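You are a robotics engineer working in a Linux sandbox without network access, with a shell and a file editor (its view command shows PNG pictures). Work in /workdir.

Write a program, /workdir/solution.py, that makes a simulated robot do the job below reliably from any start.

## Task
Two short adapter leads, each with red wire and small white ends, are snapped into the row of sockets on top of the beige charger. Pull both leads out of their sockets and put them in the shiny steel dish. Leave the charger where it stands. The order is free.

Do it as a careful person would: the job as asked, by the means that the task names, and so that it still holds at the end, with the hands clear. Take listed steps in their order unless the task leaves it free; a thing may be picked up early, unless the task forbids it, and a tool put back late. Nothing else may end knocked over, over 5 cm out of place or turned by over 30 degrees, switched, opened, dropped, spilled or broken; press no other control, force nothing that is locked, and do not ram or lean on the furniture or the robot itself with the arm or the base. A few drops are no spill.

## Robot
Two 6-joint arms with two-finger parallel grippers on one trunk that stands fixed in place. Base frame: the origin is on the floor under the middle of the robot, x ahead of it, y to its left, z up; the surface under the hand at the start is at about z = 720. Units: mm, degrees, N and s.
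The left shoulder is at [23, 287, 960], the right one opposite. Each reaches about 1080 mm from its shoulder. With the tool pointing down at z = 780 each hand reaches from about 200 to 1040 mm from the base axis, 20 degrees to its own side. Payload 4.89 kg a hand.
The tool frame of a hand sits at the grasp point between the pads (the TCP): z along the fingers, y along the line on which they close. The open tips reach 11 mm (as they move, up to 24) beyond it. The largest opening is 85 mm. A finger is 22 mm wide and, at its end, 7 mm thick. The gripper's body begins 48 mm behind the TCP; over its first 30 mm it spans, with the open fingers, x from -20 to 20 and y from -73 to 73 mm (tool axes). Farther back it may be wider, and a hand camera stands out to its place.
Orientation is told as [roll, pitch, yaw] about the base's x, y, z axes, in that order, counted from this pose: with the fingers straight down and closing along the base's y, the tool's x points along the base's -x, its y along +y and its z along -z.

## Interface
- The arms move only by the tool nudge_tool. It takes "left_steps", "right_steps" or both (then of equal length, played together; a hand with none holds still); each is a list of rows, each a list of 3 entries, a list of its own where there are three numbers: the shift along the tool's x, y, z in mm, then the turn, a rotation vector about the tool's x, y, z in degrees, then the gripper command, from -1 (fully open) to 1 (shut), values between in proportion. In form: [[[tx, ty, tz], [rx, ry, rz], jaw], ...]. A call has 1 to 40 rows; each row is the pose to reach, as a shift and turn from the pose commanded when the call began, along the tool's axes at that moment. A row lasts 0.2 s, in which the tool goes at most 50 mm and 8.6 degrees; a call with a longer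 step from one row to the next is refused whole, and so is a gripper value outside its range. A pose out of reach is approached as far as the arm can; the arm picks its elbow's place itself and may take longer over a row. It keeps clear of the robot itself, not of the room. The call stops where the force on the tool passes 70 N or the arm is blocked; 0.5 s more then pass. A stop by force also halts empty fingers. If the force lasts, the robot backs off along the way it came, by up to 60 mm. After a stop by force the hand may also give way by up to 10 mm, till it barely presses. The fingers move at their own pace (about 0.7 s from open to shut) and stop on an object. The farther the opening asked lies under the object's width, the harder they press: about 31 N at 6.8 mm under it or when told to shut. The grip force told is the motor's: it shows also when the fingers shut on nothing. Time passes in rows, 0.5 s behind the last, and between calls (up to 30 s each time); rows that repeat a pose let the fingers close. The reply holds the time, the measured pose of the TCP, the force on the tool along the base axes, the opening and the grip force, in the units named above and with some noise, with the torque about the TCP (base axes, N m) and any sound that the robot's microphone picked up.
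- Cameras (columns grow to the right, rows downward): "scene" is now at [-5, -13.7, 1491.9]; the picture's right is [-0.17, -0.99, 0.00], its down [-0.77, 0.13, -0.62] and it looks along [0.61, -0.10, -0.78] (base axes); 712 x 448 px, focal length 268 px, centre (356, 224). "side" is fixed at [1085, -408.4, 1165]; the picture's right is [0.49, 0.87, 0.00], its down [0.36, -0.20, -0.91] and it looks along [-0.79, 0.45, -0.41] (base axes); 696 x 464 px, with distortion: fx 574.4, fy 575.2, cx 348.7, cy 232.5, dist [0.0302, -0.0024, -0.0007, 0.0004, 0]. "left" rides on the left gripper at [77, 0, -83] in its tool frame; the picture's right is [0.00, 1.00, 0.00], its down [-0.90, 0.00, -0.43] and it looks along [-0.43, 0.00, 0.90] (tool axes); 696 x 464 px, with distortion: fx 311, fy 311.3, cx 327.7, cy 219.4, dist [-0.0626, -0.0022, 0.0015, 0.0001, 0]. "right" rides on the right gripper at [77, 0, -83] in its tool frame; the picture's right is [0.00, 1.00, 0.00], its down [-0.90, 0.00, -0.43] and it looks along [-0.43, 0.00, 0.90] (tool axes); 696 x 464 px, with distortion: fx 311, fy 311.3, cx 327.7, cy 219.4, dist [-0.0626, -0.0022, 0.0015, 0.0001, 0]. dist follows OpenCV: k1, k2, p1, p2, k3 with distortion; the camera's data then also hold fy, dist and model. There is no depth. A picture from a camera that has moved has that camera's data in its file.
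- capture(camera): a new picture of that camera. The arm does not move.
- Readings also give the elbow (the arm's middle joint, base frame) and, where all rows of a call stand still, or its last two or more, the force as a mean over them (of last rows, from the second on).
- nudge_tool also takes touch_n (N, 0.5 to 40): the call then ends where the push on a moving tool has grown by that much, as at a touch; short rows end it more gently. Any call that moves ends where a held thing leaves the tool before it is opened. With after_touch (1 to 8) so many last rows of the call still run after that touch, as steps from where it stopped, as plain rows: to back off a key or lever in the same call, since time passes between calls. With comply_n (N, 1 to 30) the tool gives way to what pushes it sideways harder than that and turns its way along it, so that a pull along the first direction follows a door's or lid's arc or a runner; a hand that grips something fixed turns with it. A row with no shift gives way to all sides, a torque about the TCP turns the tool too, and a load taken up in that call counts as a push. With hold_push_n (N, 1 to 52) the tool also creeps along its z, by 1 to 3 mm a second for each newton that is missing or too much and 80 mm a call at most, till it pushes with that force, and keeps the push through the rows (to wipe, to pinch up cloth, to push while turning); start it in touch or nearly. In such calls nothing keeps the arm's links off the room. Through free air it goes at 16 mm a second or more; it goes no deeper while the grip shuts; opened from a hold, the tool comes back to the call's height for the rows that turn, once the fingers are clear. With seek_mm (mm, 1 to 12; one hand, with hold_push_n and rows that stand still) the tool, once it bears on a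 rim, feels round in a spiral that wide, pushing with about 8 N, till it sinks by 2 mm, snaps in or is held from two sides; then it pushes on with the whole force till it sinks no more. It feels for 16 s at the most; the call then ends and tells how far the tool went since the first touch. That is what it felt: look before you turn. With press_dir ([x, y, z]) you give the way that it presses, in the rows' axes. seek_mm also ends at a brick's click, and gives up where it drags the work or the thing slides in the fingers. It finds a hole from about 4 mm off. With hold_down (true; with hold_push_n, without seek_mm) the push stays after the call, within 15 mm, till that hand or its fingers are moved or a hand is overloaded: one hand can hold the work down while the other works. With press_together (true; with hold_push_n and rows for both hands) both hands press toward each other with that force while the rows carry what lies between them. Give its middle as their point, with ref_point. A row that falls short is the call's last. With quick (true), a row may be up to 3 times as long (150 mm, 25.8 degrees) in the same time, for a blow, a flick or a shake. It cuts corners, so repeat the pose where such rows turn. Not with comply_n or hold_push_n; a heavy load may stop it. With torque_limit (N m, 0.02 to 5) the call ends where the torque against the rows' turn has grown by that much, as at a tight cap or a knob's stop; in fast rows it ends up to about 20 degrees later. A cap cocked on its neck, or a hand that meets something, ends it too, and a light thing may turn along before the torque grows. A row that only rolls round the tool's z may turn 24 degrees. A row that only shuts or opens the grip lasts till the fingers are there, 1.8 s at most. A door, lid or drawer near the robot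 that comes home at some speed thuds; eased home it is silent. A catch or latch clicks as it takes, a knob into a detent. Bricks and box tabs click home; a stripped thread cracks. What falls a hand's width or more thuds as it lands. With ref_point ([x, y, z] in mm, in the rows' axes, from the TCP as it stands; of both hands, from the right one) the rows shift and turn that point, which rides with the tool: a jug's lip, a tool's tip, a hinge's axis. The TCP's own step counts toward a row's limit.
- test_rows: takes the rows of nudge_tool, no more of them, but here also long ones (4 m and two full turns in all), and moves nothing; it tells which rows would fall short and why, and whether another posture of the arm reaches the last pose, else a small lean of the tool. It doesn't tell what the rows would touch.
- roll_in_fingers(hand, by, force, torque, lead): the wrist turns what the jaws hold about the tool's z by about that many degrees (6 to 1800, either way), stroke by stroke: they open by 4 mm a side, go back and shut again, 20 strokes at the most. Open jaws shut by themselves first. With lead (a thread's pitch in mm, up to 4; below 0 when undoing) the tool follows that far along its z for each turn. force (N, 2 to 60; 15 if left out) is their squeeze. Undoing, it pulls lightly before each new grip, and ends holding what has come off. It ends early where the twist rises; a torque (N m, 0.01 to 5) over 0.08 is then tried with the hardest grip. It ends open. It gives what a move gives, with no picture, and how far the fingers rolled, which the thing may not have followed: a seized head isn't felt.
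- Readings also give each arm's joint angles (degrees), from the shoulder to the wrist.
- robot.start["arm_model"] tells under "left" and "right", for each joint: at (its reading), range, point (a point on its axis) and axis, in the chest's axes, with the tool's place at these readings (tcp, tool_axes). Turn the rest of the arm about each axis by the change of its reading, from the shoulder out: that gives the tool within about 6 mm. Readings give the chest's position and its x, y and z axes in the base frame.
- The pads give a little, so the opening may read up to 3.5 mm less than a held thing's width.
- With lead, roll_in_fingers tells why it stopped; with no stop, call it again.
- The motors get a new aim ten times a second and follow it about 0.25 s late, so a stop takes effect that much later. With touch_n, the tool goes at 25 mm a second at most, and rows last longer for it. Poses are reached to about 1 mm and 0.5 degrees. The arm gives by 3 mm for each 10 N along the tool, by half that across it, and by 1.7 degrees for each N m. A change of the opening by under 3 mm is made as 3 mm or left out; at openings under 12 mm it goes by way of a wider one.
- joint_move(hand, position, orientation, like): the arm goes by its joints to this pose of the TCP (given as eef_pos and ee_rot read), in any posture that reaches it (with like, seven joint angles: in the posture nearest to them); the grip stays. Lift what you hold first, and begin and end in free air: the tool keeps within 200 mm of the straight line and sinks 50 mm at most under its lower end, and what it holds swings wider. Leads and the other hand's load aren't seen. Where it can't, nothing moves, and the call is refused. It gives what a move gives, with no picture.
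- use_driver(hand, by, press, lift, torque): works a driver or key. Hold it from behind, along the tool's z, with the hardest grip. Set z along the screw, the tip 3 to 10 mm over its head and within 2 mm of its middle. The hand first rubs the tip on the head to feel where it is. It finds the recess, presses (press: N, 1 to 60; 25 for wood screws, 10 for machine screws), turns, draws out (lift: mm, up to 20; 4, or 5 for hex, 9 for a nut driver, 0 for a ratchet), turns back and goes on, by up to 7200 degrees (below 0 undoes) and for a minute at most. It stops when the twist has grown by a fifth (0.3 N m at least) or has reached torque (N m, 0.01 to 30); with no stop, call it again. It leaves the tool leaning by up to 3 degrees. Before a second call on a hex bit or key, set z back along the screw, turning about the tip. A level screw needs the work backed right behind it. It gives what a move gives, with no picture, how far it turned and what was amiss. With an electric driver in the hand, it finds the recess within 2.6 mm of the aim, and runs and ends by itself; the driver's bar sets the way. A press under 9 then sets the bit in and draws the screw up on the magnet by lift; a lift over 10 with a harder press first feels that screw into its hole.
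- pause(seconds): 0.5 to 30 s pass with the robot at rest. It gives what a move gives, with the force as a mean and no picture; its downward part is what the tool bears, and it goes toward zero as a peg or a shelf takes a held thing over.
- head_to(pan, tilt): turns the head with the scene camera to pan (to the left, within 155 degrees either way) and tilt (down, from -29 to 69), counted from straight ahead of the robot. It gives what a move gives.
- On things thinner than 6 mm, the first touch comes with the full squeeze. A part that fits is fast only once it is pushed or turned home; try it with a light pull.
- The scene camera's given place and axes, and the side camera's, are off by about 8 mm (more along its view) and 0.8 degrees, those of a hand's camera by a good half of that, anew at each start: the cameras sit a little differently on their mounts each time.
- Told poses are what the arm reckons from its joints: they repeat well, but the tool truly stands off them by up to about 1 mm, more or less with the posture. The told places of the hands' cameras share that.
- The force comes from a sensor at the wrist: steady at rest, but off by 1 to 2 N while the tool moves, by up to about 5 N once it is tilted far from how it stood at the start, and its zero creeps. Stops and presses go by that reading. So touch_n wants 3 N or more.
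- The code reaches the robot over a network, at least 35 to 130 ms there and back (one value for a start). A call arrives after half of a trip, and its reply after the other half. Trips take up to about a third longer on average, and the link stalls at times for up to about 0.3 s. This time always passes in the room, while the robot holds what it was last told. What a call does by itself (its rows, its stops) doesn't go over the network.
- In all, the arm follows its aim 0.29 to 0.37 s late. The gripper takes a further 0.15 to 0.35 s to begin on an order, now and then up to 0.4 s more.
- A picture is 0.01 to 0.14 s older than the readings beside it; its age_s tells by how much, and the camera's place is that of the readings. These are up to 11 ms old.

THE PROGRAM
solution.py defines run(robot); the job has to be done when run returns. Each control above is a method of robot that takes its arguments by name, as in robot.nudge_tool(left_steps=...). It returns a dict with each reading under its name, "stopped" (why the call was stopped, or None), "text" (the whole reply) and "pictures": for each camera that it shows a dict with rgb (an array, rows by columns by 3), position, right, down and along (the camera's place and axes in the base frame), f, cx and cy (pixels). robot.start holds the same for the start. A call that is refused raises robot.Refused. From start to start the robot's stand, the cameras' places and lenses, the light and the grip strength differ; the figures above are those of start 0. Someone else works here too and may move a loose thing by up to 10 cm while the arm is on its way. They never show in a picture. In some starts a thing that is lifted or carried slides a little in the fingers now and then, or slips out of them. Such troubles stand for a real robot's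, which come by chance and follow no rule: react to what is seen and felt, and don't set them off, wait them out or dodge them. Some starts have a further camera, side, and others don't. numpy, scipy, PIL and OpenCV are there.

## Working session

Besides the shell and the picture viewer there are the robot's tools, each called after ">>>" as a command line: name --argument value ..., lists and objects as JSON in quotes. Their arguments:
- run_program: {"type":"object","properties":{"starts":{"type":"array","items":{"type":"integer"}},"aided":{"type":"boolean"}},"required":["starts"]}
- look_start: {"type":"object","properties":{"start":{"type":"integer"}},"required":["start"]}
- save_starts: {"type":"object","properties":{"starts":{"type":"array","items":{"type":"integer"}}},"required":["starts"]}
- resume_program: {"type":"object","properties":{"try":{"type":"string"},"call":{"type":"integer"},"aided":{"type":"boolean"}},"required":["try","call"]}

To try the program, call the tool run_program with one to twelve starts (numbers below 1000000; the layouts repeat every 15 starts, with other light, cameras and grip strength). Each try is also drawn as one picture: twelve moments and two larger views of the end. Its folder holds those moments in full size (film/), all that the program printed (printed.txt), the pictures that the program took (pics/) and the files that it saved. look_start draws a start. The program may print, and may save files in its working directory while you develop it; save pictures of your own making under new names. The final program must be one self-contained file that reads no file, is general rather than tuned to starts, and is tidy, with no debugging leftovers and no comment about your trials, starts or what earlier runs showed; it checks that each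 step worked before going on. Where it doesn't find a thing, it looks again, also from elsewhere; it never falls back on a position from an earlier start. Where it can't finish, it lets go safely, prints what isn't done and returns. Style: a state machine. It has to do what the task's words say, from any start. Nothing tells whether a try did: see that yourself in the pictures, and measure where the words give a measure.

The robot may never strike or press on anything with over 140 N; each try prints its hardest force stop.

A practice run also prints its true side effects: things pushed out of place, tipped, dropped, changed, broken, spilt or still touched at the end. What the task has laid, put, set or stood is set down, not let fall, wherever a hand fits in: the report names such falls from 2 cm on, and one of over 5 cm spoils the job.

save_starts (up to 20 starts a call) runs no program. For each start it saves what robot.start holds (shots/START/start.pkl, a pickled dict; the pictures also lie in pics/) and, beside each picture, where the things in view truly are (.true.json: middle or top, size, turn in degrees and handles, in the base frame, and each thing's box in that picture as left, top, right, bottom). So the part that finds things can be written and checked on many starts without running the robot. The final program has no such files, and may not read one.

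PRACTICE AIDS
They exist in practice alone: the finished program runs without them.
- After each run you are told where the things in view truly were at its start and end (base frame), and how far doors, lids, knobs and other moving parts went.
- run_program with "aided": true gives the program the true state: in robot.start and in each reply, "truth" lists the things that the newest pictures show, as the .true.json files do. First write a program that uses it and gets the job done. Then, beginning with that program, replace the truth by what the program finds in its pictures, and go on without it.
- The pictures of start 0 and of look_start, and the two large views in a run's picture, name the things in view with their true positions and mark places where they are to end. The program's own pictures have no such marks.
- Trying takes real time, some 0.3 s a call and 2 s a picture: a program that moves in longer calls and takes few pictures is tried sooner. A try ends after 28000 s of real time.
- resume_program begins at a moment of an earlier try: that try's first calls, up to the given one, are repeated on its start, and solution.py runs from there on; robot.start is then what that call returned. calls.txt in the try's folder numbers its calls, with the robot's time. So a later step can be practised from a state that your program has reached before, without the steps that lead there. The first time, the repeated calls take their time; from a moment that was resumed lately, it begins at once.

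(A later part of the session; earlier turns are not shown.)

```bash
cd /workdir && cat dev_tail.py && cat show.py picks.py raw.py && ls runs/020_start2 && cat runs/020_start2/printed.txt | head -50
```

```text
# ================= dev only
import sys, pickle, os, time, traceback
DROPS = %DROPS%
class Spy:
    def __init__(s, robot):
        s.r=robot; s.start=robot.start; s.Refused=robot.Refused; s.n=0; s.log=[]; s.job=None; s.state=None; s.last=robot.start
        s.rng=np.random.default_rng(int(abs(robot.start['left_eef_pos'][0]*10))); s.drops=DROPS
    def capture(s, camera):
        r=s.r.capture(camera=camera); s.n+=1
        T=[t for t in r.get('truth',[]) if 'size' in t and any(k in t['name'] for k in ('adapter','steel','beige'))]
        print('  CAP',s.n,camera,[(t['name'][:5],t['centre'],t['yaw'],t['tilt']) for t in T])
        s.log.append(dict(n=s.n,cam=camera,tag=s.state,pic=r['pictures'][camera],truth=T,mounts=dict(s.job.mounts),charger=None if s.job.charger is None else tuple(s.job.charger),dish=s.job.dish))
        return r
    def head_to(s, **k): s.n+=1; return s.r.head_to(**k)
    def nudge_tool(s, **k):
        h='left' if 'left_steps' in k else 'right'; rows=k[h+'_steps']
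        if s.drops and s.state in ('CARRY','PULL','SET_DOWN') and h==s.job.hand and s.job.arms.holds_lead(h) and np.linalg.norm(rows[-1][0])>5 and s.rng.random()<0.28:
            s.drops-=1; i=int(s.rng.integers(len(rows))); print('  INJECT',i,len(rows))
            s.r.nudge_tool(**{h+'_steps':rows[:i+1]+[[rows[i][0],rows[i][1],0.6]]*4}); s.n+=1
            k={h+'_steps':[[[0,0,0],[0,0,0],1]]*6}
        l=s.last=s.r.nudge_tool(**k); s.n+=1
        print(f"  {s.n} t={l['clock']} {h} {l[h+'_eef_pos']} {l[h+'_ee_rot']} F={l[h+'_ft_force']} w={l[h+'_opening']} {(l['stopped'] or '')[:70]}", *[x for x in l['text'].split('\n') if 'heard' in x])
        return l
def run(robot):
    real=sys.stdout; sys.stdout=open('out.txt','w',buffering=1)
    spy=Spy(robot); job=spy.job=Job(spy); seq=[]
    def wrap(name,f):
        def g():
            spy.state=name; seq.append(name[:4]); print('STATE',name,job.hand,'charger',None if job.charger is None else np.round(job.charger,1).tolist(),'dish',job.dish,'plugged',job.plugged,'cand',job.candidate); return f()
        return g
    for st in State:
        if hasattr(job,st.name.lower()): setattr(job,st.name.lower(),wrap(st.name,getattr(job,st.name.lower())))
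    try: job.run()
    except Exception: traceback.print_exc(file=real)
    pickle.dump(spy.log,open('log.pkl','wb')); sys.stdout=real; print(' '.join(seq), spy.last['clock']); print(open('out.txt').read().split('\n')[-2])
import sys,re
# show.py run first_state_index last_state_index
t=open(f'runs/{sys.argv[1]}/out.txt').read().split('STATE ')[1:]
a,b=int(sys.argv[2]),int(sys.argv[3])
for i,s in list(enumerate(t))[a:b+1]:
    s=re.sub(r"\('(steel|beige)'[^)]*\),? ?",'',s); s=s.replace("'red a', ",'').replace('.0,',',').replace('.0]',']').replace('the force on the tool changed by as much','TOUCH').replace('stopped in row','row')
    print(i,s,end='')
import sys,re
for run in sys.argv[1:]:
    t=open(f'runs/{run}/out.txt').read().split('STATE ')[1:]
    for i,s in enumerate(t):
        if not s.startswith('PICK_UP'): continue
        L=s.strip().split('\n'); cap=[l for l in L if 'CAP' in l]
        leads=re.findall(r"\('red a', \[([^\]]*)\], ([-\d.]+), (\d+)\)",cap[-1]); 
        lo=[l for l in leads if float(l[0].split(',')[2])<732]
        mv=[re.match(r"\s+(\d+) t=\S+ \w+ \[([^\]]*)\] \[([^\]]*)\] F=\[[^\]]*\] w=(\S+) (.*)",l) for l in L]; mv=[m for m in mv if m]
        k=[j for j,m in enumerate(mv) if 'force' in m[5]]
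        print(run[4:],i,'cap',cap[-1].split()[1],len(cap),lo,'| touch',(mv[k[0]][2],mv[k[0]][3].split(',')[2]) if k else None,[m[4] for m in mv[k[0]+2:]] if k else '', t[i+1].split()[0])
import pickle,sys,numpy as np,cv2
from build import *
# raw.py half  run:n:x:y:z ...
half=float(sys.argv[1]); tiles=[]; cache={}
for a in sys.argv[2:]:
    run,n,x,y,z=a.split(':')
    if run not in cache: cache[run]={e['n']:e for e in pickle.load(open(f'runs/{run}/log.pkl','rb'))}
    e=cache[run][int(n)]; v=View(e['pic'],e['mounts'].get(e['cam']))
    p=Plan(v,Frame(float(x),float(y),0),float(z),half,half,half/140)
    t=np.clip(p.rgb,0,255).astype(np.uint8)[::-1,::-1].copy(); cv2.putText(t,f"{run[4:]} {n}",(3,15),0,0.5,(255,255,0)); tiles.append(t)
while len(tiles)%4 and len(tiles)>4: tiles.append(tiles[0]*0)
cv2.imwrite('v/raw.png',np.vstack([np.hstack(tiles[i:i+4]) for i in range(0,len(tiles),4)])[...,::-1])
calls.txt
film
film.png
log.pkl
out.txt
pics
printed.txt
solution.py
SURV INSP COUN INSP STRA HOLD PULL CARR COUN SEAR PICK CARR COUN SEAR PICK CARR COUN SEAR PICK CARR SET_ COUN INSP STRA HOLD PULL CARR SET_ COUN BACK 345.7
Both leads lie in the steel dish.
```

```bash
cd /workdir && cat src/c_charger.py src/d_dish.py src/e_leads.py; cat scen.py mks.sh
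```

```text
# ---------------------------------------------------------------- finding the charger

def charger_drawing(u, v, step):
    """Grey levels of the charger's top, and of the bench around it, at these places."""
    # Rounded boxes: middle u and v, half size in u and v, corner radius, grey level.
    boxes = [(0, -0.8, 58.2, 28.3, 6, 212), (0, 12.6, 52.3, 10.6, 5, 80), (-20.9, 12.6, 25.9, 6.7, 0.5, 107)]
    for key_u in KEYS_U:
        boxes += [(key_u, KEYS_V, 3.4, 3.6, 1, 50), (key_u, 5.4, 6.2, 1.4, 0.5, 180)]
    for socket_u in SOCKETS_U:
        boxes += [(socket_u, SOCKETS_V, 3.2, 3.9, 0.3, 230), (socket_u, SOCKETS_V, 1.6, 2.4, 0.3, 165),
                  (socket_u, -5.6, 1.6, 2.4, 0.8, 165)]
    image = np.full(u.shape, 95, np.float32)
    for mid_u, mid_v, half_u, half_v, radius, grey in boxes:
        du, dv = np.abs(u - mid_u) - half_u + radius, np.abs(v - mid_v) - half_v + radius
        outside = np.hypot(np.maximum(du, 0), np.maximum(dv, 0)) + np.minimum(np.maximum(du, dv), 0) - radius
        image += np.clip(0.5 - outside / step, 0, 1) * (grey - image)
    return image


def masked_correlation(image, drawing, mask):
    """Normalised correlation of the masked part of a drawing with each place of an image."""
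    count = mask.sum()
    drawing = (drawing - (drawing * mask).sum() / count) * mask
    image = image - image.mean()
    total = cv2.matchTemplate(image, mask, cv2.TM_CCORR)
    spread = cv2.matchTemplate(image * image, mask, cv2.TM_CCORR) - total * total / count
    norm = np.sqrt((spread + 25 * count) * (drawing ** 2).sum())
    return cv2.matchTemplate(image, drawing, cv2.TM_CCORR) / norm


def spot_charger(view, near, span, least_match=0.8):
    """The charger's frame to a few mm, sought within span of near; None if it isn't seen."""
    step, half = 2.0, 76
    plan = Plan(view, Frame(*near, 0), CHARGER_TOP, span + half, span + half, step)
    grey = plan.smoothed(plan.grey, 1.5)
    cells = Frame(0, 0, 0).point(*grid(half, half, step))
    middle = len(cells) // 2
    best_match, best = least_match, None
    for yaw in range(-180, 180, 5):
        drawing = plan.smoothed(charger_drawing(*Frame(0, 0, yaw).local(cells), step), 2.0)
        mask = (outside_charger(Frame(0, 0, yaw), cells) < 8).astype(np.float32)
        _, match, _, (column, row) = cv2.minMaxLoc(masked_correlation(grey, drawing, mask))
        if match > best_match:
            best_match, best = match, Frame(*plan.xy[row + middle, column + middle], yaw)
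    return best


def charger_marks(view, near):
    """Pixels of the two ends of the charger's dark panel in a close view; None if it isn't seen."""
    frame = spot_charger(view, near, 130, least_match=0.65)
    if frame is None:
        return None
    plan = Plan(view, frame, CHARGER_TOP, 68, 38, 0.4)
    drawing = charger_drawing(plan.u, plan.v, plan.step)
    free_of_leads = ((np.abs(plan.u) < 64) & (plan.v > -9) & (plan.v < 33)).astype(np.uint8)
    criteria = (cv2.TERM_CRITERIA_COUNT | cv2.TERM_CRITERIA_EPS, 50, 1e-5)
    warp = np.eye(2, 3, dtype=np.float32)
    try:
        for blur in (2.0, 0.5):
            match, warp = cv2.findTransformECC(
                plan.smoothed(plan.grey, blur), plan.smoothed(drawing, math.hypot(blur, 0.5)),
                warp, cv2.MOTION_AFFINE, criteria, free_of_leads, 1)
    except cv2.error:
        return None
    if match < 0.82:
        return None
    corner = np.array([plan.u[0, 0], plan.v[0, 0]])
    cells = (np.stack([MARKS_U, MARKS_V], -1) - corner) / plan.step
    found = np.linalg.solve(warp[:, :2], (cells - warp[:, 2]).T).T * plan.step + corner
    return view.pixels(frame.point(*found.T), CHARGER_TOP)


def fit_charger(sightings, near, mount=None):
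    """Fit the charger's frame to (picture, marks) pairs, and the camera's mount if none is given.

    Returns the frame, the mount and the largest miss in pixels.
    """
    def misses(values):
        marks = Frame(*values[:3]).point(MARKS_U, MARKS_V)
        views = [(View(picture, values[3:] if mount is None else mount), seen) for picture, seen in sightings]
        return np.ravel([view.pixels(marks, CHARGER_TOP) - seen for view, seen in views])

    def cost(values):
        return np.r_[misses(values) / 0.4, values[3:] / MOUNT_DOUBT[:len(values) - 3]]

    values = least_squares(cost, np.r_[near, np.zeros(6 if mount is None else 0)]).x
    return Frame(*values[:3]), values[3:] if mount is None else mount, np.abs(misses(values)).max()


def plugged_leads(view, charger):
    """For each socket that has a lead: the angle by which its wire slants from -v toward +u."""
    plan = Plan(view, charger, PLUGGED_WIRE_Z, 60, 30, 0.25)
    red = plan.redness() > 0.25
    slants = {}
    for socket_u in SOCKETS_U:
        sideways, outward = plan.u - socket_u, SOCKETS_V - plan.v
        wire = red & (np.abs(sideways) < 5) & (outward > 3) & (outward < 12)
        if wire.sum() * plan.step ** 2 > 4:
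            slants[socket_u] = angle_of([outward[wire].mean(), sideways[wire].mean()])
    return slants


# ---------------------------------------------------------------- finding the dish

def ring_evidence(plan, radius):
    """For each cell: how much of the visible part of a circle round it runs along an edge."""
    level = plan.smoothed(np.log(plan.grey + 20), plan.step)
    along_u, along_v = cv2.Sobel(level, -1, 1, 0) / 8, cv2.Sobel(level, -1, 0, 1) / 8
    gripper = ndimage.binary_opening(plan.grey < 0.35 * plan.usual_grey, iterations=2)
    visible = ndimage.binary_erosion(plan.seen & ~gripper, iterations=2).astype(np.float32)
    weight = visible / (along_u ** 2 + along_v ** 2 + 1e-4)
    u, v = grid(radius + 6, radius + 6, plan.step)
    angle = np.arctan2(v, u)
    ring = np.exp(-0.5 * ((np.hypot(u, v) - radius) / 2.0) ** 2)
    ring /= ring.sum()
    evidence = (cv2.filter2D((along_u ** 2 - along_v ** 2) * weight, -1, ring * np.cos(2 * angle))
                + cv2.filter2D(2 * along_u * along_v * weight, -1, ring * np.sin(2 * angle)))
    return evidence / np.maximum(cv2.filter2D(visible, -1, ring), 0.6)


def spot_dish(view, near, span):
    """The middle of the steel dish, sought within span of near; None if it isn't seen."""
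    half = span + DISH_RIM_R + 8
    rim = Plan(view, Frame(*near, 0), DISH_RIM_Z, half, half, 1.5)
    floor = Plan(view, Frame(*near, 0), DISH_FLOOR_Z, half, half, 1.5)
    evidence = (ring_evidence(rim, DISH_RIM_R) + ring_evidence(floor, DISH_FLOOR_R)) / 2
    evidence[np.maximum(np.abs(rim.u), np.abs(rim.v)) > span] = 0
    while evidence.max() > 0.38:
        middle = rim.xy.reshape(-1, 2)[evidence.argmax()]
        inside = distance(rim.xy, middle) < 50
        red, green, blue = np.percentile(floor.rgb[inside], 70, axis=0)
        if red > 0.95 * blue and green > 0.75 * floor.usual_grey:    # bright steel, not a blue-grey bowl
            return middle
        evidence[inside] = 0
    return None


# ---------------------------------------------------------------- finding loose leads

def extent(points):
    return 2 * cv2.minEnclosingCircle(points.astype(np.float32))[1]


def short_wires(plan, longest):
    """The level points of each short, thin piece of red wire."""
    redness = plan.redness()
    labels, _ = ndimage.label(ndimage.binary_dilation(redness > 0.15, iterations=round(2 / plan.step)))
    wires = []
    for label, box in enumerate(ndimage.find_objects(labels), 1):
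        piece = np.where(labels[box] == label, redness[box], 0)
        if piece.max() < 0.25 or not plan.seen[box].all() or extent(plan.xy[box][piece > 0.15]) > longest + 5:
            continue
        points = plan.xy[box][piece > 0.45 * piece.max()]
        if extent(points) < longest and 1.5 < len(points) * plan.step ** 2 < 3.5 * longest:
            wires.append(points)
    return wires


def leads_in_dish(view, dish):
    """Where the leads in the dish lie; two whose wires touch are told twice."""
    plan = Plan(view, Frame(*dish, 0), DISH_FLOOR_Z + LYING_WIRE_HEIGHT, 80, 80, 0.5)
    plan.rgb[distance(plan.xy, dish) > DISH_FLOOR_R + 3] = plan.usual_grey    # the wall mirrors them
    places = []
    for wire in short_wires(plan, 2 * LONGEST_WIRE):
        too_much_for_one = extent(wire) > LONGEST_WIRE or len(wire) * plan.step ** 2 > 3 * LONGEST_WIRE
        places += [wire.mean(0)] * (2 if too_much_for_one else 1)
    return places


def white_ends(plan, whiteness, wire):
    """The level points of the white ends beside a wire, two at the most, the larger first."""
    gap = distance(plan.xy, wire.mean(0))
    peak, ground = whiteness[gap < 14].max(), np.median(whiteness[gap < 26])
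    if peak < 1.25 * ground + 10:
        return []
    labels, count = ndimage.label((gap < 26) & (whiteness > (peak + ground) / 2))
    blobs = [plan.xy[labels == label] for label in range(1, count + 1)]
    blobs = [blob for blob in sorted(blobs, key=len, reverse=True)
             if 10 < len(blob) * plan.step ** 2 < 170 and extent(blob) < 20
             and distance(blob[:, None], wire).min() < 8]
    if not blobs or len(blobs[0]) * plan.step ** 2 < 28:
        return []
    return blobs[:1] + [blob for blob in blobs if 15 < distance(blob.mean(0), blobs[0].mean(0)) < 27][:1]


Lying = namedtuple("Lying", "middle grip yaw ends")


def lying_leads(view, near, span, surface_z):
    """What looks like a lead within span of near, the likeliest first.

    Each comes with the middle of its wire, the place and outward angle of the part to grip,
    and the middles of the white ends that show.
    """
    plan = Plan(view, Frame(*near, 0), surface_z + LYING_WIRE_HEIGHT, span + 45, span + 45, 0.5)
    bright_and_grey = np.maximum(2 * plan.rgb.min(-1) - plan.rgb.max(-1), 0)
    over_pattern = cv2.getStructuringElement(cv2.MORPH_ELLIPSE, (7, 7))
    whiteness = cv2.morphologyEx(bright_and_grey, cv2.MORPH_OPEN, over_pattern)
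    red_or_orange = plan.xy[plan.rgb[..., 0] > 1.3 * plan.rgb[..., 1] + 8]
    leads = []
    for wire in short_wires(plan, LONGEST_WIRE):
        middle = wire.mean(0)
        part_of_larger_thing = (distance(red_or_orange, middle) < 26).sum() * plan.step ** 2 > 200
        if distance(middle, near) < span and not part_of_larger_thing:
            ends = white_ends(plan, whiteness, wire)
            part = ends[0] if ends else wire
            grip = part.mean(0)
            _, (length, width), (axis, _) = np.linalg.svd(part - grip, full_matrices=False)
            if ends and length < 1.5 * width:
                axis = grip - (ends[1].mean(0) if len(ends) == 2 else middle)
            outward = axis if axis @ (grip - middle) >= 0 else -axis
            leads.append(Lying(middle, grip, angle_of(outward), [end.mean(0) for end in ends]))
    return sorted(leads, key=lambda lead: (-len(lead.ends), distance(lead.middle, near)))
_orig_init=Job.__init__
def _init(job,spy):
    _orig_init(job,spy)
    ks={k:v for k,v in KEYS.items()}
    me=min(ks,key=lambda k:distance(eval(k),spy.start['left_eef_pos'])); sc=SCEN[ks[me]]; print('SCENARIO',ks[me],sc)
    def hook(name,times,f):
        o=getattr(job,name); n=[0]
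        def g(*a,**k):
            n[0]+=1
            if n[0] in times:
                r=f(n[0])
                if r is not None: return r
            return o(*a,**k)
        setattr(job,name,g)
    def put(xy,yaw=0):
        a,h=job.arms,job.hand; p=a.position(h)
        a.reach(h,np.r_[p[:2],815]); a.go(h,xy,815,yaw); job.let_go(); job.lost_at=np.array(xy)+[-25,20]; return job.lost()
    def boom(n): raise Hindered('test')
    if 'blind' in sc:
        oc=spy.capture
        def cap(camera):
            r=oc(camera)
            if camera=='scene': r['pictures']['scene']['rgb']=np.full_like(r['pictures']['scene']['rgb'],90)
            return r
        spy.capture=cap
    if 'belief' in sc:
        def offc(n): job.charger=Frame(job.charger.x+60,job.charger.y-70,job.charger.yaw+10)
        def offd(n): job.dish=job.dish+([-70,60] if n==1 else [-60,-70])
        hook('straddle',[1,3],offc); hook('set_down',[1],offd); hook('carry',[2],lambda n:offd(2)); hook('count',[3],offd)
    if 'top' in sc:
        hook('carry',[1],lambda n:put(job.charger.point(-30,5),60)); hook('carry',[3],lambda n:put(job.charger.point(20,-12),80))
    if 'beside' in sc:
        hook('carry',[1],lambda n:put(job.charger.point(0,-52),-90+5)); hook('carry',[3],lambda n:put(job.dish+[-100,0],0))
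    if 'far' in sc:
        hook('carry',[1],lambda n:put(job.charger.point(-150,165),0)); hook('carry',[3],lambda n:put(job.charger.point(90,60),0))
    if 'hinder' in sc:
        hook('pull',[1],boom); hook('carry',[1],boom); hook('set_down',[2],boom)
Job.__init__=_init
_init2=Job.__init__
def _init3(job,spy):
    _init2(job,spy)
    me=min(KEYS,key=lambda k:distance(eval(k),spy.start['left_eef_pos'])); sc=SCEN[KEYS[me]]
    if 'rim' in sc:
        rng=np.random.default_rng(KEYS[me]); left=[3]; oc=job.carry
        def carry():
            if left[0]<=0: return oc()
            left[0]-=1; a,h=job.arms,job.hand
            route=job.route_to_dish()
            if not job.carry_along(route[:-1]): return job.lost()
            p=a.position(h); d=job.dish-p[:2]; L=np.linalg.norm(d); r=rng.uniform(72,100); go=max(L-r,1)
            R=a.axes(h); u=R.T@np.r_[d/L,0]; n=math.ceil(go/20)
            print('  INJECT at r',round(r))
            rows=[[(u*go*(i+1)/n).tolist(),[0,0,0],1 if i<n-2 else 0.6] for i in range(n)]+[[(u*(go+8)).tolist(),[0,0,0],0.6]]*4
            spy.r.nudge_tool(**{h+'_steps':rows}); spy.n+=1
            a.readings=spy.nudge_tool(**{h+'_steps':[[[0,0,0],[0,0,0],0.6]]}); job.lost_at=a.position(h)[:2]
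            return job.lost()
        job.carry=carry
Job.__init__=_init3
sh mk.sh dev 0; echo "KEYS=$(cat v/keys.txt)" >> solution.py; echo "SCEN=$1" >> solution.py; cat scen.py >> solution.py
```

```bash
cd /workdir && grep -n "STATE\|steel" runs/020_start2/out.txt | sed -E "s/\('(beige)'[^)]*\),? ?//" | cut -c1-230 | sed -n 14,45p; echo; grep -n "STATE\|steel" runs/020_start19/out.txt | sed -E "s/\('(beige)'[^)]*\),? ?//" | cut -c1-230 | sed -n 36,62p
```

```text
29:STATE STRADDLE left charger [469.1, 98.7, -0.1] dish [ 604.  -184.5] plugged [45.0, -9.0] cand None
31:  CAP 24 left [('red a', [446.0, 89.0, 758.0], -90.0, 0), ('steel', [605.0, -185.0, 741.0], -90.0, 0), ('red a', [446.0, 147.0, 756.0], -90.0, 0), ]
34:  CAP 27 left [('red a', [446.0, 89.0, 758.0], -90.0, 0), ('steel', [605.0, -185.0, 741.0], -90.0, 0), ('red a', [446.0, 147.0, 756.0], -90.0, 0), ]
38:STATE HOLD left charger [469.1, 99.4, -0.0] dish [ 604.  -184.5] plugged [45.0, -9.0] cand None
44:STATE PULL left charger [469.1, 99.4, -0.0] dish [ 604.  -184.5] plugged [45.0, -9.0] cand None
54:STATE CARRY left charger [469.1, 99.4, -0.0] dish [ 604.  -184.5] plugged [-9.0] cand None
62:STATE COUNT left charger [469.1, 99.4, -0.0] dish [ 604.  -184.5] plugged [-9.0] cand None
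65:  CAP 53 left [('red a', [446.0, 89.0, 758.0], -90.0, 0), ('steel', [592.0, -239.0, 741.0], -91.0, 0), ('red a', [454.0, -140.0, 724.0], -55.0, 88)]
67:  CAP 55 left [('red a', [446.0, 89.0, 758.0], -90.0, 0), ('steel', [592.0, -239.0, 741.0], -91.0, 0), ('red a', [454.0, -140.0, 724.0], -55.0, 88)]
69:  CAP 57 left [('red a', [446.0, 89.0, 758.0], -90.0, 0), ('steel', [592.0, -239.0, 741.0], -91.0, 0), ('red a', [454.0, -140.0, 724.0], -55.0, 88)]
71:  CAP 59 left [('red a', [446.0, 89.0, 758.0], -90.0, 0), ('steel', [592.0, -239.0, 741.0], -91.0, 0), ('red a', [454.0, -140.0, 724.0], -55.0, 88)]
73:STATE SEARCH left charger [469.1, 99.4, -0.0] dish [ 590.5 -238.5] plugged [-9.0] cand None
76:  CAP 62 left [('red a', [446.0, 89.0, 758.0], -90.0, 0), ('steel', [592.0, -239.0, 741.0], -91.0, 0), ('red a', [454.0, -140.0, 724.0], -55.0, 88), ]
77:STATE PICK_UP left charger [469.1, 99.4, -0.0] dish [ 590.5 -238.5] plugged [-9.0] cand [ 453.79545455 -147.66363636]
79:  CAP 64 left [('red a', [446.0, 89.0, 758.0], -90.0, 0), ('steel', [592.0, -239.0, 741.0], -91.0, 0), ('red a', [454.0, -140.0, 724.0], -55.0, 88), ]
81:  CAP 66 left [('red a', [446.0, 89.0, 758.0], -90.0, 0), ('steel', [592.0, -239.0, 741.0], -91.0, 0), ('red a', [454.0, -140.0, 724.0], -55.0, 88), ]
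89:STATE CARRY left charger [469.1, 99.4, -0.0] dish [ 590.5 -238.5] plugged [-9.0] cand [ 453.79545455 -147.66363636]
96:STATE COUNT left charger [469.1, 99.4, -0.0] dish [ 590.5 -238.5] plugged [-9.0] cand [ 453.79545455 -147.66363636]
99:  CAP 81 left [('red a', [446.0, 89.0, 758.0], -90.0, 0), ('steel', [592.0, -239.0, 741.0], -91.0, 0), ('red a', [505.0, -212.0, 724.0], -37.0, 88)]
101:  CAP 83 left [('red a', [446.0, 89.0, 758.0], -90.0, 0), ('steel', [592.0, -239.0, 741.0], -91.0, 0), ('red a', [505.0, -212.0, 724.0], -37.0, 88)]
103:  CAP 85 left [('red a', [446.0, 89.0, 758.0], -90.0, 0), ('steel', [592.0, -239.0, 741.0], -91.0, 0), ('red a', [505.0, -212.0, 724.0], -37.0, 88)]
105:STATE SEARCH left charger [469.1, 99.4, -0.0] dish [ 590.5 -238.5] plugged [-9.0] cand [ 453.79545455 -147.66363636]
108:  CAP 88 left [('red a', [446.0, 89.0, 758.0], -90.0, 0), ('steel', [592.0, -239.0, 741.0], -91.0, 0), ('red a', [505.0, -212.0, 724.0], -37.0, 88), ]
109:STATE PICK_UP left charger [469.1, 99.4, -0.0] dish [ 590.5 -238.5] plugged [-9.0] cand [ 507.13359375 -219.20859375]
111:  CAP 90 left [('red a', [446.0, 89.0, 758.0], -90.0, 0), ('steel', [592.0, -239.0, 741.0], -91.0, 0), ('red a', [505.0, -212.0, 724.0], -37.0, 88), ]
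113:  CAP 92 left [('red a', [446.0, 89.0, 758.0], -90.0, 0), ('steel', [592.0, -239.0, 741.0], -91.0, 0), ('red a', [505.0, -212.0, 724.0], -37.0, 88), ]
121:STATE CARRY left charger [469.1, 99.4, -0.0] dish [ 590.5 -238.5] plugged [-9.0] cand [ 507.13359375 -219.20859375]
127:STATE COUNT left charger [469.1, 99.4, -0.0] dish [ 590.5 -238.5] plugged [-9.0] cand [ 507.13359375 -219.20859375]
130:  CAP 106 left [('red a', [446.0, 89.0, 758.0], -90.0, 0), ('steel', [592.0, -239.0, 741.0], -91.0, 0), ('red a', [601.0, -146.0, 723.0], 55.0, 84)]
132:  CAP 108 left [('red a', [446.0, 89.0, 758.0], -90.0, 0), ('steel', [592.0, -239.0, 741.0], -91.0, 0), ('red a', [601.0, -146.0, 723.0], 55.0, 84)]
134:  CAP 110 left [('red a', [446.0, 89.0, 758.0], -90.0, 0), ('steel', [592.0, -239.0, 741.0], -91.0, 0), ('red a', [601.0, -146.0, 723.0], 55.0, 84)]
136:STATE SEARCH left charger [469.1, 99.4, -0.0] dish [ 590.5 -240. ] plugged [-9.0] cand [ 507.13359375 -219.20859375]

108:  CAP 88 left [('red a', [446.0, 139.0, 758.0], -90.0, 0), ('steel', [605.0, -135.0, 741.0], -90.0, 0), ('red a', [466.0, -130.0, 724.0], 95.0, 33), ]
109:STATE PICK_UP left charger [469.7, 151.1, -0.1] dish [ 605.5 -133.5] plugged [-9.0] cand [ 464.8625     -128.16666667]
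111:  CAP 90 left [('red a', [446.0, 139.0, 758.0], -90.0, 0), ('steel', [605.0, -135.0, 741.0], -90.0, 0), ('red a', [466.0, -130.0, 724.0], 95.0, 33), ]
113:  CAP 92 left [('red a', [446.0, 139.0, 758.0], -90.0, 0), ('steel', [605.0, -135.0, 741.0], -90.0, 0), ('red a', [466.0, -130.0, 724.0], 95.0, 33), ]
121:STATE CARRY left charger [469.7, 151.1, -0.1] dish [ 605.5 -133.5] plugged [-9.0] cand [ 464.8625     -128.16666667]
128:STATE COUNT left charger [469.7, 151.1, -0.1] dish [ 605.5 -133.5] plugged [-9.0] cand [ 464.8625     -128.16666667]
131:  CAP 107 left [('red a', [446.0, 139.0, 758.0], -90.0, 0), ('steel', [605.0, -135.0, 741.0], -90.0, 0), ('red a', [506.0, -86.0, 723.0], 153.0, 84)]
133:  CAP 109 left [('red a', [446.0, 139.0, 758.0], -90.0, 0), ('steel', [605.0, -135.0, 741.0], -90.0, 0), ('red a', [506.0, -86.0, 723.0], 153.0, 84)]
135:  CAP 111 left [('red a', [446.0, 139.0, 758.0], -90.0, 0), ('steel', [605.0, -135.0, 741.0], -90.0, 0), ('red a', [506.0, -86.0, 723.0], 153.0, 84)]
137:STATE SEARCH left charger [469.7, 151.1, -0.1] dish [ 605.5 -133.5] plugged [-9.0] cand [ 464.8625     -128.16666667]
140:  CAP 114 left [('red a', [446.0, 139.0, 758.0], -90.0, 0), ('steel', [605.0, -135.0, 741.0], -90.0, 0), ('red a', [506.0, -86.0, 723.0], 153.0, 84), ]
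141:STATE PICK_UP left charger [469.7, 151.1, -0.1] dish [ 605.5 -133.5] plugged [-9.0] cand [499.696875 -89.121875]
143:  CAP 116 left [('red a', [446.0, 139.0, 758.0], -90.0, 0), ('steel', [605.0, -135.0, 741.0], -90.0, 0), ('red a', [506.0, -86.0, 723.0], 153.0, 84), ]
145:  CAP 118 left [('red a', [446.0, 139.0, 758.0], -90.0, 0), ('steel', [605.0, -135.0, 741.0], -90.0, 0), ('red a', [506.0, -86.0, 723.0], 153.0, 84), ]
153:STATE CARRY left charger [469.7, 151.1, -0.1] dish [ 605.5 -133.5] plugged [-9.0] cand [499.696875 -89.121875]
154:  CAP 126 scene [('red a', [446.0, 139.0, 758.0], -90.0, 0), ('steel', [605.0, -135.0, 741.0], -90.0, 0), ('red a', [505.0, -85.0, 746.0], -177.0, 89), ]
158:STATE SET_DOWN left charger [469.7, 151.1, -0.1] dish [ 662.5 -166.5] plugged [-9.0] cand [499.696875 -89.121875]
159:  CAP 130 left [('red a', [446.0, 139.0, 758.0], -90.0, 0), ('steel', [623.0, -151.0, 741.0], -65.0, 0), ('red a', [639.0, -161.0, 771.0], 177.0, 90)]
165:STATE COUNT left charger [469.7, 151.1, -0.1] dish [ 620.5 -148.5] plugged [-9.0] cand [499.696875 -89.121875]
168:  CAP 138 left [('red a', [446.0, 139.0, 758.0], -90.0, 0), ('steel', [623.0, -151.0, 741.0], -65.0, 0), ('red a', [612.0, -119.0, 737.0], 148.0, 84)]
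170:STATE INSPECT right charger [469.7, 151.1, -0.1] dish [ 622. -150.] plugged [-9.0] cand [499.696875 -89.121875]
174:  CAP 142 right [('red a', [446.0, 139.0, 758.0], -90.0, 0), ('steel', [623.0, -151.0, 741.0], -65.0, 0), ('red a', [612.0, -119.0, 737.0], 148.0, 84), ]
176:  CAP 144 right [('red a', [446.0, 139.0, 758.0], -90.0, 0), ('steel', [623.0, -151.0, 741.0], -65.0, 0), ('red a', [612.0, -119.0, 737.0], 148.0, 84), ]
178:  CAP 146 right [('red a', [446.0, 139.0, 758.0], -90.0, 0), ('steel', [623.0, -151.0, 741.0], -65.0, 0), ('red a', [612.0, -119.0, 737.0], 148.0, 84), ]
180:  CAP 148 right [('red a', [446.0, 139.0, 758.0], -90.0, 0), ('steel', [623.0, -151.0, 741.0], -65.0, 0), ('red a', [612.0, -119.0, 737.0], 148.0, 84), ]
182:  CAP 150 right [('red a', [446.0, 139.0, 758.0], -90.0, 0), ('steel', [623.0, -151.0, 741.0], -65.0, 0), ('red a', [612.0, -119.0, 737.0], 148.0, 84), ]
183:STATE STRADDLE right charger [469.7, 150.6, 0.3] dish [ 622. -150.] plugged [-9.0] cand [499.696875 -89.121875]
```

```bash
cd /workdir && python show.py 020_start2 6 8 | cut -c1-200; echo ======; python show.py 020_start19 18 21 | cut -c1-200; grep -n "CAP 12[0-9]\|CAP 4[0-9]" runs/020_start19/out.txt runs/020_start2/out.txt | cut -c1-300
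```

```text
6 PULL left charger [469.1, 99.4, -0] dish [ 604.  -184.5] plugged [45, -9] cand None
  36 t=65.2 left [440.3, 147.2, 772.6] [-0.3, -0.1, -8.6] F=[0.3, 2.4, 0.2] w=6.6 
  37 t=69.0 left [440.1, 146.8, 785.5] [-0.3, -0.1, -8.6] F=[0.5, -0.4, -0.4] w=6.6  heard: pop
  38 t=71.9 left [395.3, 147.2, 787.7] [-0.3, -0.1, -8.6] F=[0.9, 0, 0] w=6.6 
  39 t=73.5 left [394.8, 147.2, 767.9] [-0.3, -0.1, -8.6] F=[0.6, 0, 0.3] w=6.6 
  40 t=75.4 right [475.7, 88.6, 782.1] [0.3, 54.9, -89.6] F=[2.3, 0.9, -0.7] w=0.0 
  41 t=77.0 right [474.2, 7.8, 823.4] [0, 55.1, -90.3] F=[2.4, 1.2, -0.5] w=0.0 
  42 t=79.5 right [475.4, -99.1, 876.7] [-0.2, 0.2, -90.1] F=[-0.2, 0.1, 0] w=0.0 
  43 t=80.7 right [475.4, -98.9, 900] [-0.2, -0.2, -90.1] F=[0.2, 0.1, -0.3] w=0.0 
  44 t=84.2 right [451.1, -520.2, 999.1] [0, 0, 0.3] F=[-0.4, 0.1, 0.4] w=85.0 
7 CARRY left charger [469.1, 99.4, -0] dish [ 604.  -184.5] plugged [-9] cand None
  45 t=86.5 left [394.9, 10.6, 767.8] [-0.3, 0, 0.1] F=[-0.2, 0.3, 0.2] w=6.6 
  46 t=89.7 left [480.4, -184.5, 767.5] [0, 0.1, 0.1] F=[0.2, 0.6, 0] w=6.6 
  47 t=91.4 left [481.3, -184.8, 793.4] [0, 0.1, 0.1] F=[0.2, 0.2, -0.8] w=6.6 
  INJECT at r 79
  49 t=94.5 left [533.2, -184.9, 793.1] [0.4, -0.2, 0.1] F=[0.1, 0.4, -0.1] w=16.8 
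The lead slipped out of the fingers.
  50 t=96.9 left [533.2, -184.9, 793.1] [0.4, -0.2, 0.1] F=[0.2, 0.4, -0.4] w=21.8 
8 COUNT left charger [469.1, 99.4, -0] dish [ 604.  -184.5] plugged [-9] cand None
  51 t=98.2 left [532.9, -184.9, 845.2] [0.4, -0.1, 0.1] F=[-0.1, -0.2, -0.2] w=21.8 
  52 t=99.8 left [624, -184.1, 844.9] [0, 0.2, -0.4] F=[0.1, -0.4, 0] w=84.6 
  CAP 53 left [([446, 89, 758], -90, 0), ([454, -140, 724], -55, 88)]
  54 t=101.4 left [609.6, -238.9, 845.2] [0.1, 0.1, 0.1] F=[0.6, 0.6, 0.2] w=84.6 
  CAP 55 left [([446, 89, 758], -90, 0), ([454, -140, 724], -55, 88)]
  56 t=104.3 left [604.8, -223.7, 844.9] [-0.3, -0.1, 50.2] F=[0.4, -0.8, 0.1] w=84.6 
  CAP 57 left [([446, 89, 758], -90, 0), ([454, -140, 724], -55, 88)]
  58 t=108.6 left [603.1, -254.8, 844.8] [-0.2, 0, -50.1] F=[0.7, 0.4, -0.1] w=84.6 
  CAP 59 left [([446, 89, 758], -90, 0), ([454, -140, 724], -55, 88)]
0 in the dish, 1 still plugged in.
======
18 PICK_UP left charger [469.7, 151.1, -0.1] dish [ 605.5 -133.5] plugged [-9] cand [499.696875 -89.121875]
  115 t=208.0 left [499, -89.1, 824.7] [-0.1, 0.2, 0] F=[0.4, 1.6, -0.3] w=85.3 
  CAP 116 left [([446, 139, 758], -90, 0), ([506, -86, 723], 153, 84), ]
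  117 t=209.6 left [565.3, -89, 825.1] [0.1, -0.1, 0] F=[0, 0.7, 0] w=85.3 
  CAP 118 left [([446, 139, 758], -90, 0), ([506, -86, 723], 153, 84), ]
  119 t=211.9 left [514.5, -89.9, 815] [0.1, -0.2, 5.7] F=[0.8, 0.7, -0.1] w=21.6 
  120 t=213.9 left [514.5, -89.9, 815] [0.1, -0.2, 5.7] F=[0.9, 0.8, -0.4] w=21.6 
  121 t=218.8 left [514.5, -89.4, 755.8] [0.1, -0.2, 5.7] F=[-0.8, 0.7, 0.1] w=21.6 
  122 t=222.6 left [514.5, -89.6, 744] [0.1, -0.1, 5.7] F=[1, 0.8, 1.4] w=21.6 row 16 (left hand): the force on the tool changed by as muc
  123 t=223.8 left [514.4, -89.4, 745.1] [0.1, -0.2, 5.7] F=[0.5, 0.5, 0.5] w=21.6 
  124 t=226.3 left [514.4, -89.4, 745.2] [0.1, -0.2, 6.2] F=[0.8, 0.1, 0.4] w=4.8 
  125 t=227.9 left [514.4, -89.5, 767.9] [0.1, -0.2, 6.2] F=[0.3, 0.9, -0.3] w=4.8 
19 CARRY left charger [469.7, 151.1, -0.1] dish [ 605.5 -133.5] plugged [-9] cand [499.696875 -89.121875]
  CAP 126 scene [([446, 139, 758], -90, 0), ([505, -85, 746], -177, 89), ]
  127 t=230.1 left [538.8, -167, 768.2] [0, 0.3, -0.3] F=[0.1, 1.6, -0.4] w=4.8 
  128 t=231.9 left [539.8, -166.5, 794.2] [0, 0.2, -0.3] F=[0.1, 0.5, -1.1] w=4.8 
  129 t=234.0 left [647.8, -166.5, 793.6] [0.1, -0.1, 0.2] F=[-0.3, 1.3, -0.8] w=4.8 
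20 SET_DOWN left charger [469.7, 151.1, -0.1] dish [ 662.5 -166.5] plugged [-9] cand [499.696875 -89.121875]
  CAP 130 left [([446, 139, 758], -90, 0), ([639, -161, 771], 177, 90)]
  131 t=235.8 left [619.9, -123.9, 793.8] [-0.1, 0.3, -0.3] F=[0.5, 0.1, -0.8] w=4.8 
  132 t=237.5 left [620.6, -124.5, 768.1] [-0.1, 0.3, -0.3] F=[0, 0.3, -0.1] w=4.8 
  133 t=240.9 left [620.8, -124.3, 759.3] [-0.1, 0.2, -0.3] F=[0.2, 1, 1.2] w=4.8 row 14 (left hand): the force on the tool changed by as muc
  134 t=243.2 left [620.8, -124.3, 759.3] [-0.1, 0.3, -0.3] F=[0, 1.1, 0.2] w=26.0 
  135 t=245.0 left [620.9, -124.7, 799.2] [-0.1, 0.3, -0.3] F=[1, 1, -0.8] w=26.0 
21 COUNT left charger [469.7, 151.1, -0.1] dish [ 620.5 -148.5] plugged [-9] cand [499.696875 -89.121875]
  136 t=246.3 left [620.9, -124.8, 844.9] [-0.1, 0.3, -0.3] F=[0.5, 1.4, -0.6] w=26.0 
  137 t=248.2 left [640.3, -148.3, 845] [0, -0.1, 0.1] F=[-0.1, 2.2, -0.1] w=85.3 
  CAP 138 left [([446, 139, 758], -90, 0), ([612, -119, 737], 148, 84)]
1 in the dish, 1 still plugged in.
runs/020_start19/out.txt:154:  CAP 126 scene [('red a', [446.0, 139.0, 758.0], -90.0, 0), ('steel', [605.0, -135.0, 741.0], -90.0, 0), ('red a', [505.0, -85.0, 746.0], -177.0, 89), ('beige', [470.0, 150.0, 733.0], -90.0, 0)]
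runs/020_start2/out.txt:153:  CAP 125 scene [('red a', [446.0, 89.0, 758.0], -90.0, 0), ('steel', [592.0, -239.0, 741.0], -91.0, 0), ('red a', [602.0, -146.0, 747.0], 90.0, 90), ('beige', [470.0, 100.0, 733.0], -90.0, 0)]
runs/020_start2/out.txt:157:  CAP 128 left [('red a', [446.0, 89.0, 758.0], -90.0, 0), ('steel', [592.0, -239.0, 741.0], -91.0, 0), ('red a', [569.0, -234.0, 772.0], 177.0, 90)]
```

```bash
cd /workdir && ls runs/020_start2/film runs/020_start2/pics | head -60; sed -n 40,55p runs/020_start2/calls.txt | cut -c1-220; ls runs/020_start19/pics | head -80
```

```text
runs/020_start2/film:
00_0s.png
01_17s.png
02_35s.png
03_61s.png
04_87s.png
05_109s.png
06_137s.png
07_165s.png
08_210s.png
09_252s.png
10_297s.png
11_346s.png

runs/020_start2/pics:
000_left.json
000_left.png
000_right.json
000_right.png
000_scene.json
000_scene.png
000_side.json
000_side.png
001_scene.json
001_scene.png
005_left.json
005_left.png
008_left.json
008_left.png
010_left.json
010_left.png
013_left.json
013_left.png
016_left.json
016_left.png
021_left.json
021_left.png
023_left.json
023_left.png
028_left.json
028_left.png
030_left.json
030_left.png
034_left.json
034_left.png
069_left.json
069_left.png
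071_left.json
071_left.png
073_left.json
073_left.png
076_left.json
076_left.png
079_left.json
079_left.png
082_left.json
082_left.png
084_left.json
084_left.png
103_left.json
40 75.4 s nudge_tool
41 77.0 s nudge_tool
42 79.5 s nudge_tool
43 80.7 s nudge_tool
44 84.2 s nudge_tool
45 86.5 s nudge_tool
46 89.7 s nudge_tool
47 91.4 s nudge_tool
48 93.6 s nudge_tool
49 94.5 s nudge_tool
50 96.9 s nudge_tool
51 98.2 s nudge_tool
52 99.8 s nudge_tool
53 99.9 s capture
54 101.4 s nudge_tool
55 101.5 s capture
000_left.json
000_left.png
000_right.json
000_right.png
000_scene.json
000_scene.png
000_side.json
000_side.png
001_scene.json
001_scene.png
005_left.json
005_left.png
008_left.json
008_left.png
010_left.json
010_left.png
013_left.json
013_left.png
015_left.json
015_left.png
020_left.json
020_left.png
022_left.json
022_left.png
027_left.json
027_left.png
029_left.json
029_left.png
033_left.json
033_left.png
068_left.json
068_left.png
070_left.json
070_left.png
073_left.json
073_left.png
076_left.json
076_left.png
079_left.json
079_left.png
081_left.json
081_left.png
083_left.json
083_left.png
102_left.json
102_left.png
105_left.json
105_left.png
107_left.json
107_left.png
111_left.json
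111_left.png
113_left.json
113_left.png
115_left.json
115_left.png
133_left.json
133_left.png
135_left.json
135_left.png
137_left.json
137_left.png
141_left.json
141_left.png
143_left.json
143_left.png
145_left.json
145_left.png
154_scene.json
154_scene.png
158_left.json
158_left.png
167_left.json
167_left.png
172_right.json
172_right.png
174_right.json
174_right.png
177_right.json
177_right.png
```

View /workdir/runs/020_start2/film.png

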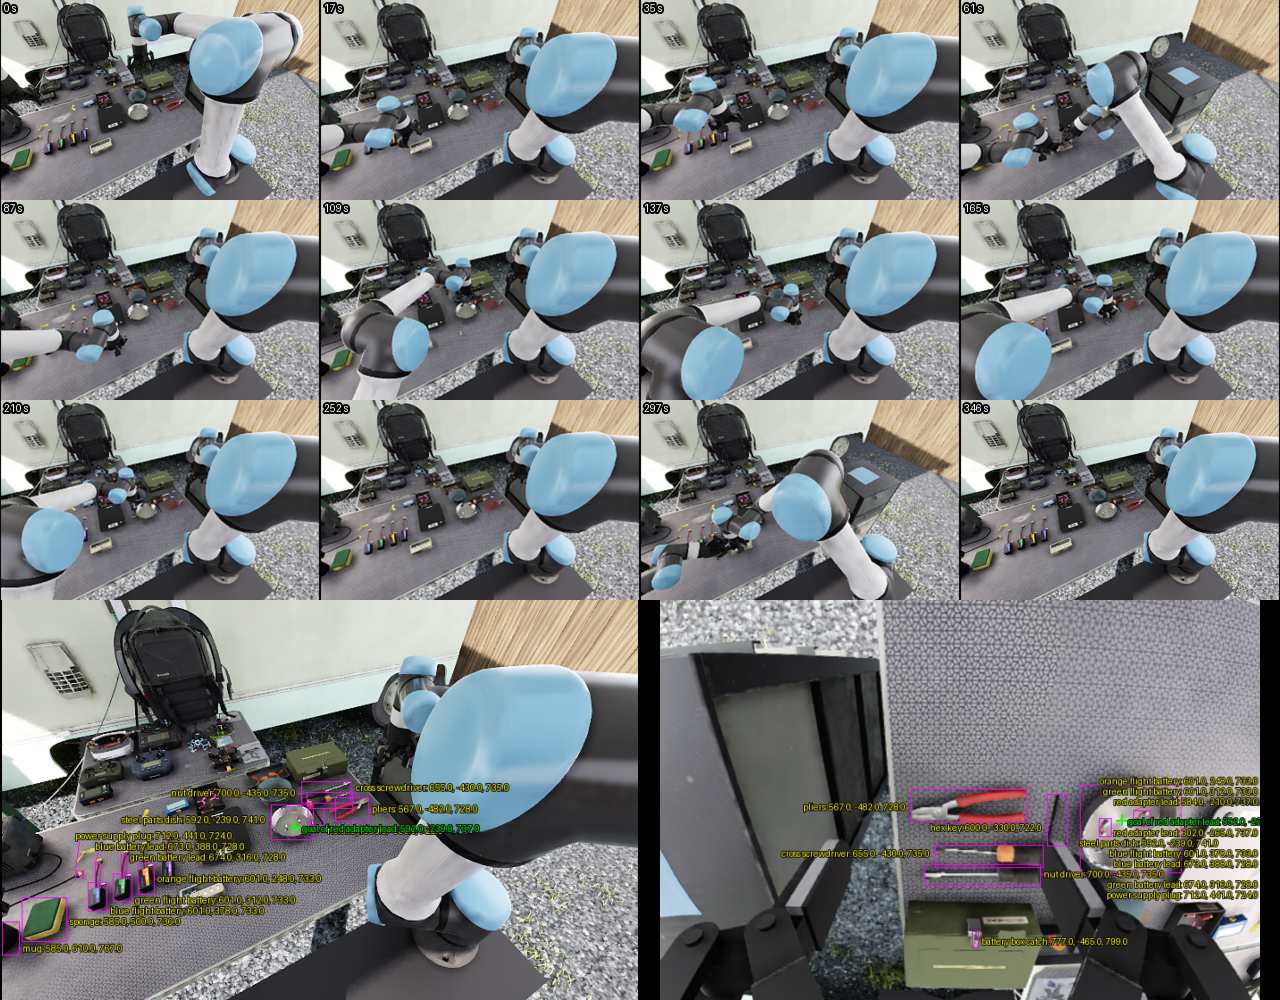

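```bash
cd /workdir && python -c "
from PIL import Image
import numpy as np
fs=['00_0s','02_35s','03_61s','04_87s','05_109s','09_252s']
ims=[Image.open(f'runs/020_start2/film/{f}.png') for f in fs]; print(ims[0].size)
W,H=ims[0].size
box=(int(W*.30),int(H*.38),int(W*.62),int(H*.72))
t=[np.array(i.crop(box).resize((456,304),Image.LANCZOS).convert('RGB')) for i in ims]
a=np.vstack([np.hstack(t[:3]),np.hstack(t[3:])])
Image.fromarray(a).save('v/c1.png')
"
python raw.py 220 020_start19:126:605:-135:762 020_start2:125:592:-239:762 020_start19:1:605:-135:762
```

```text
(640, 400)
```

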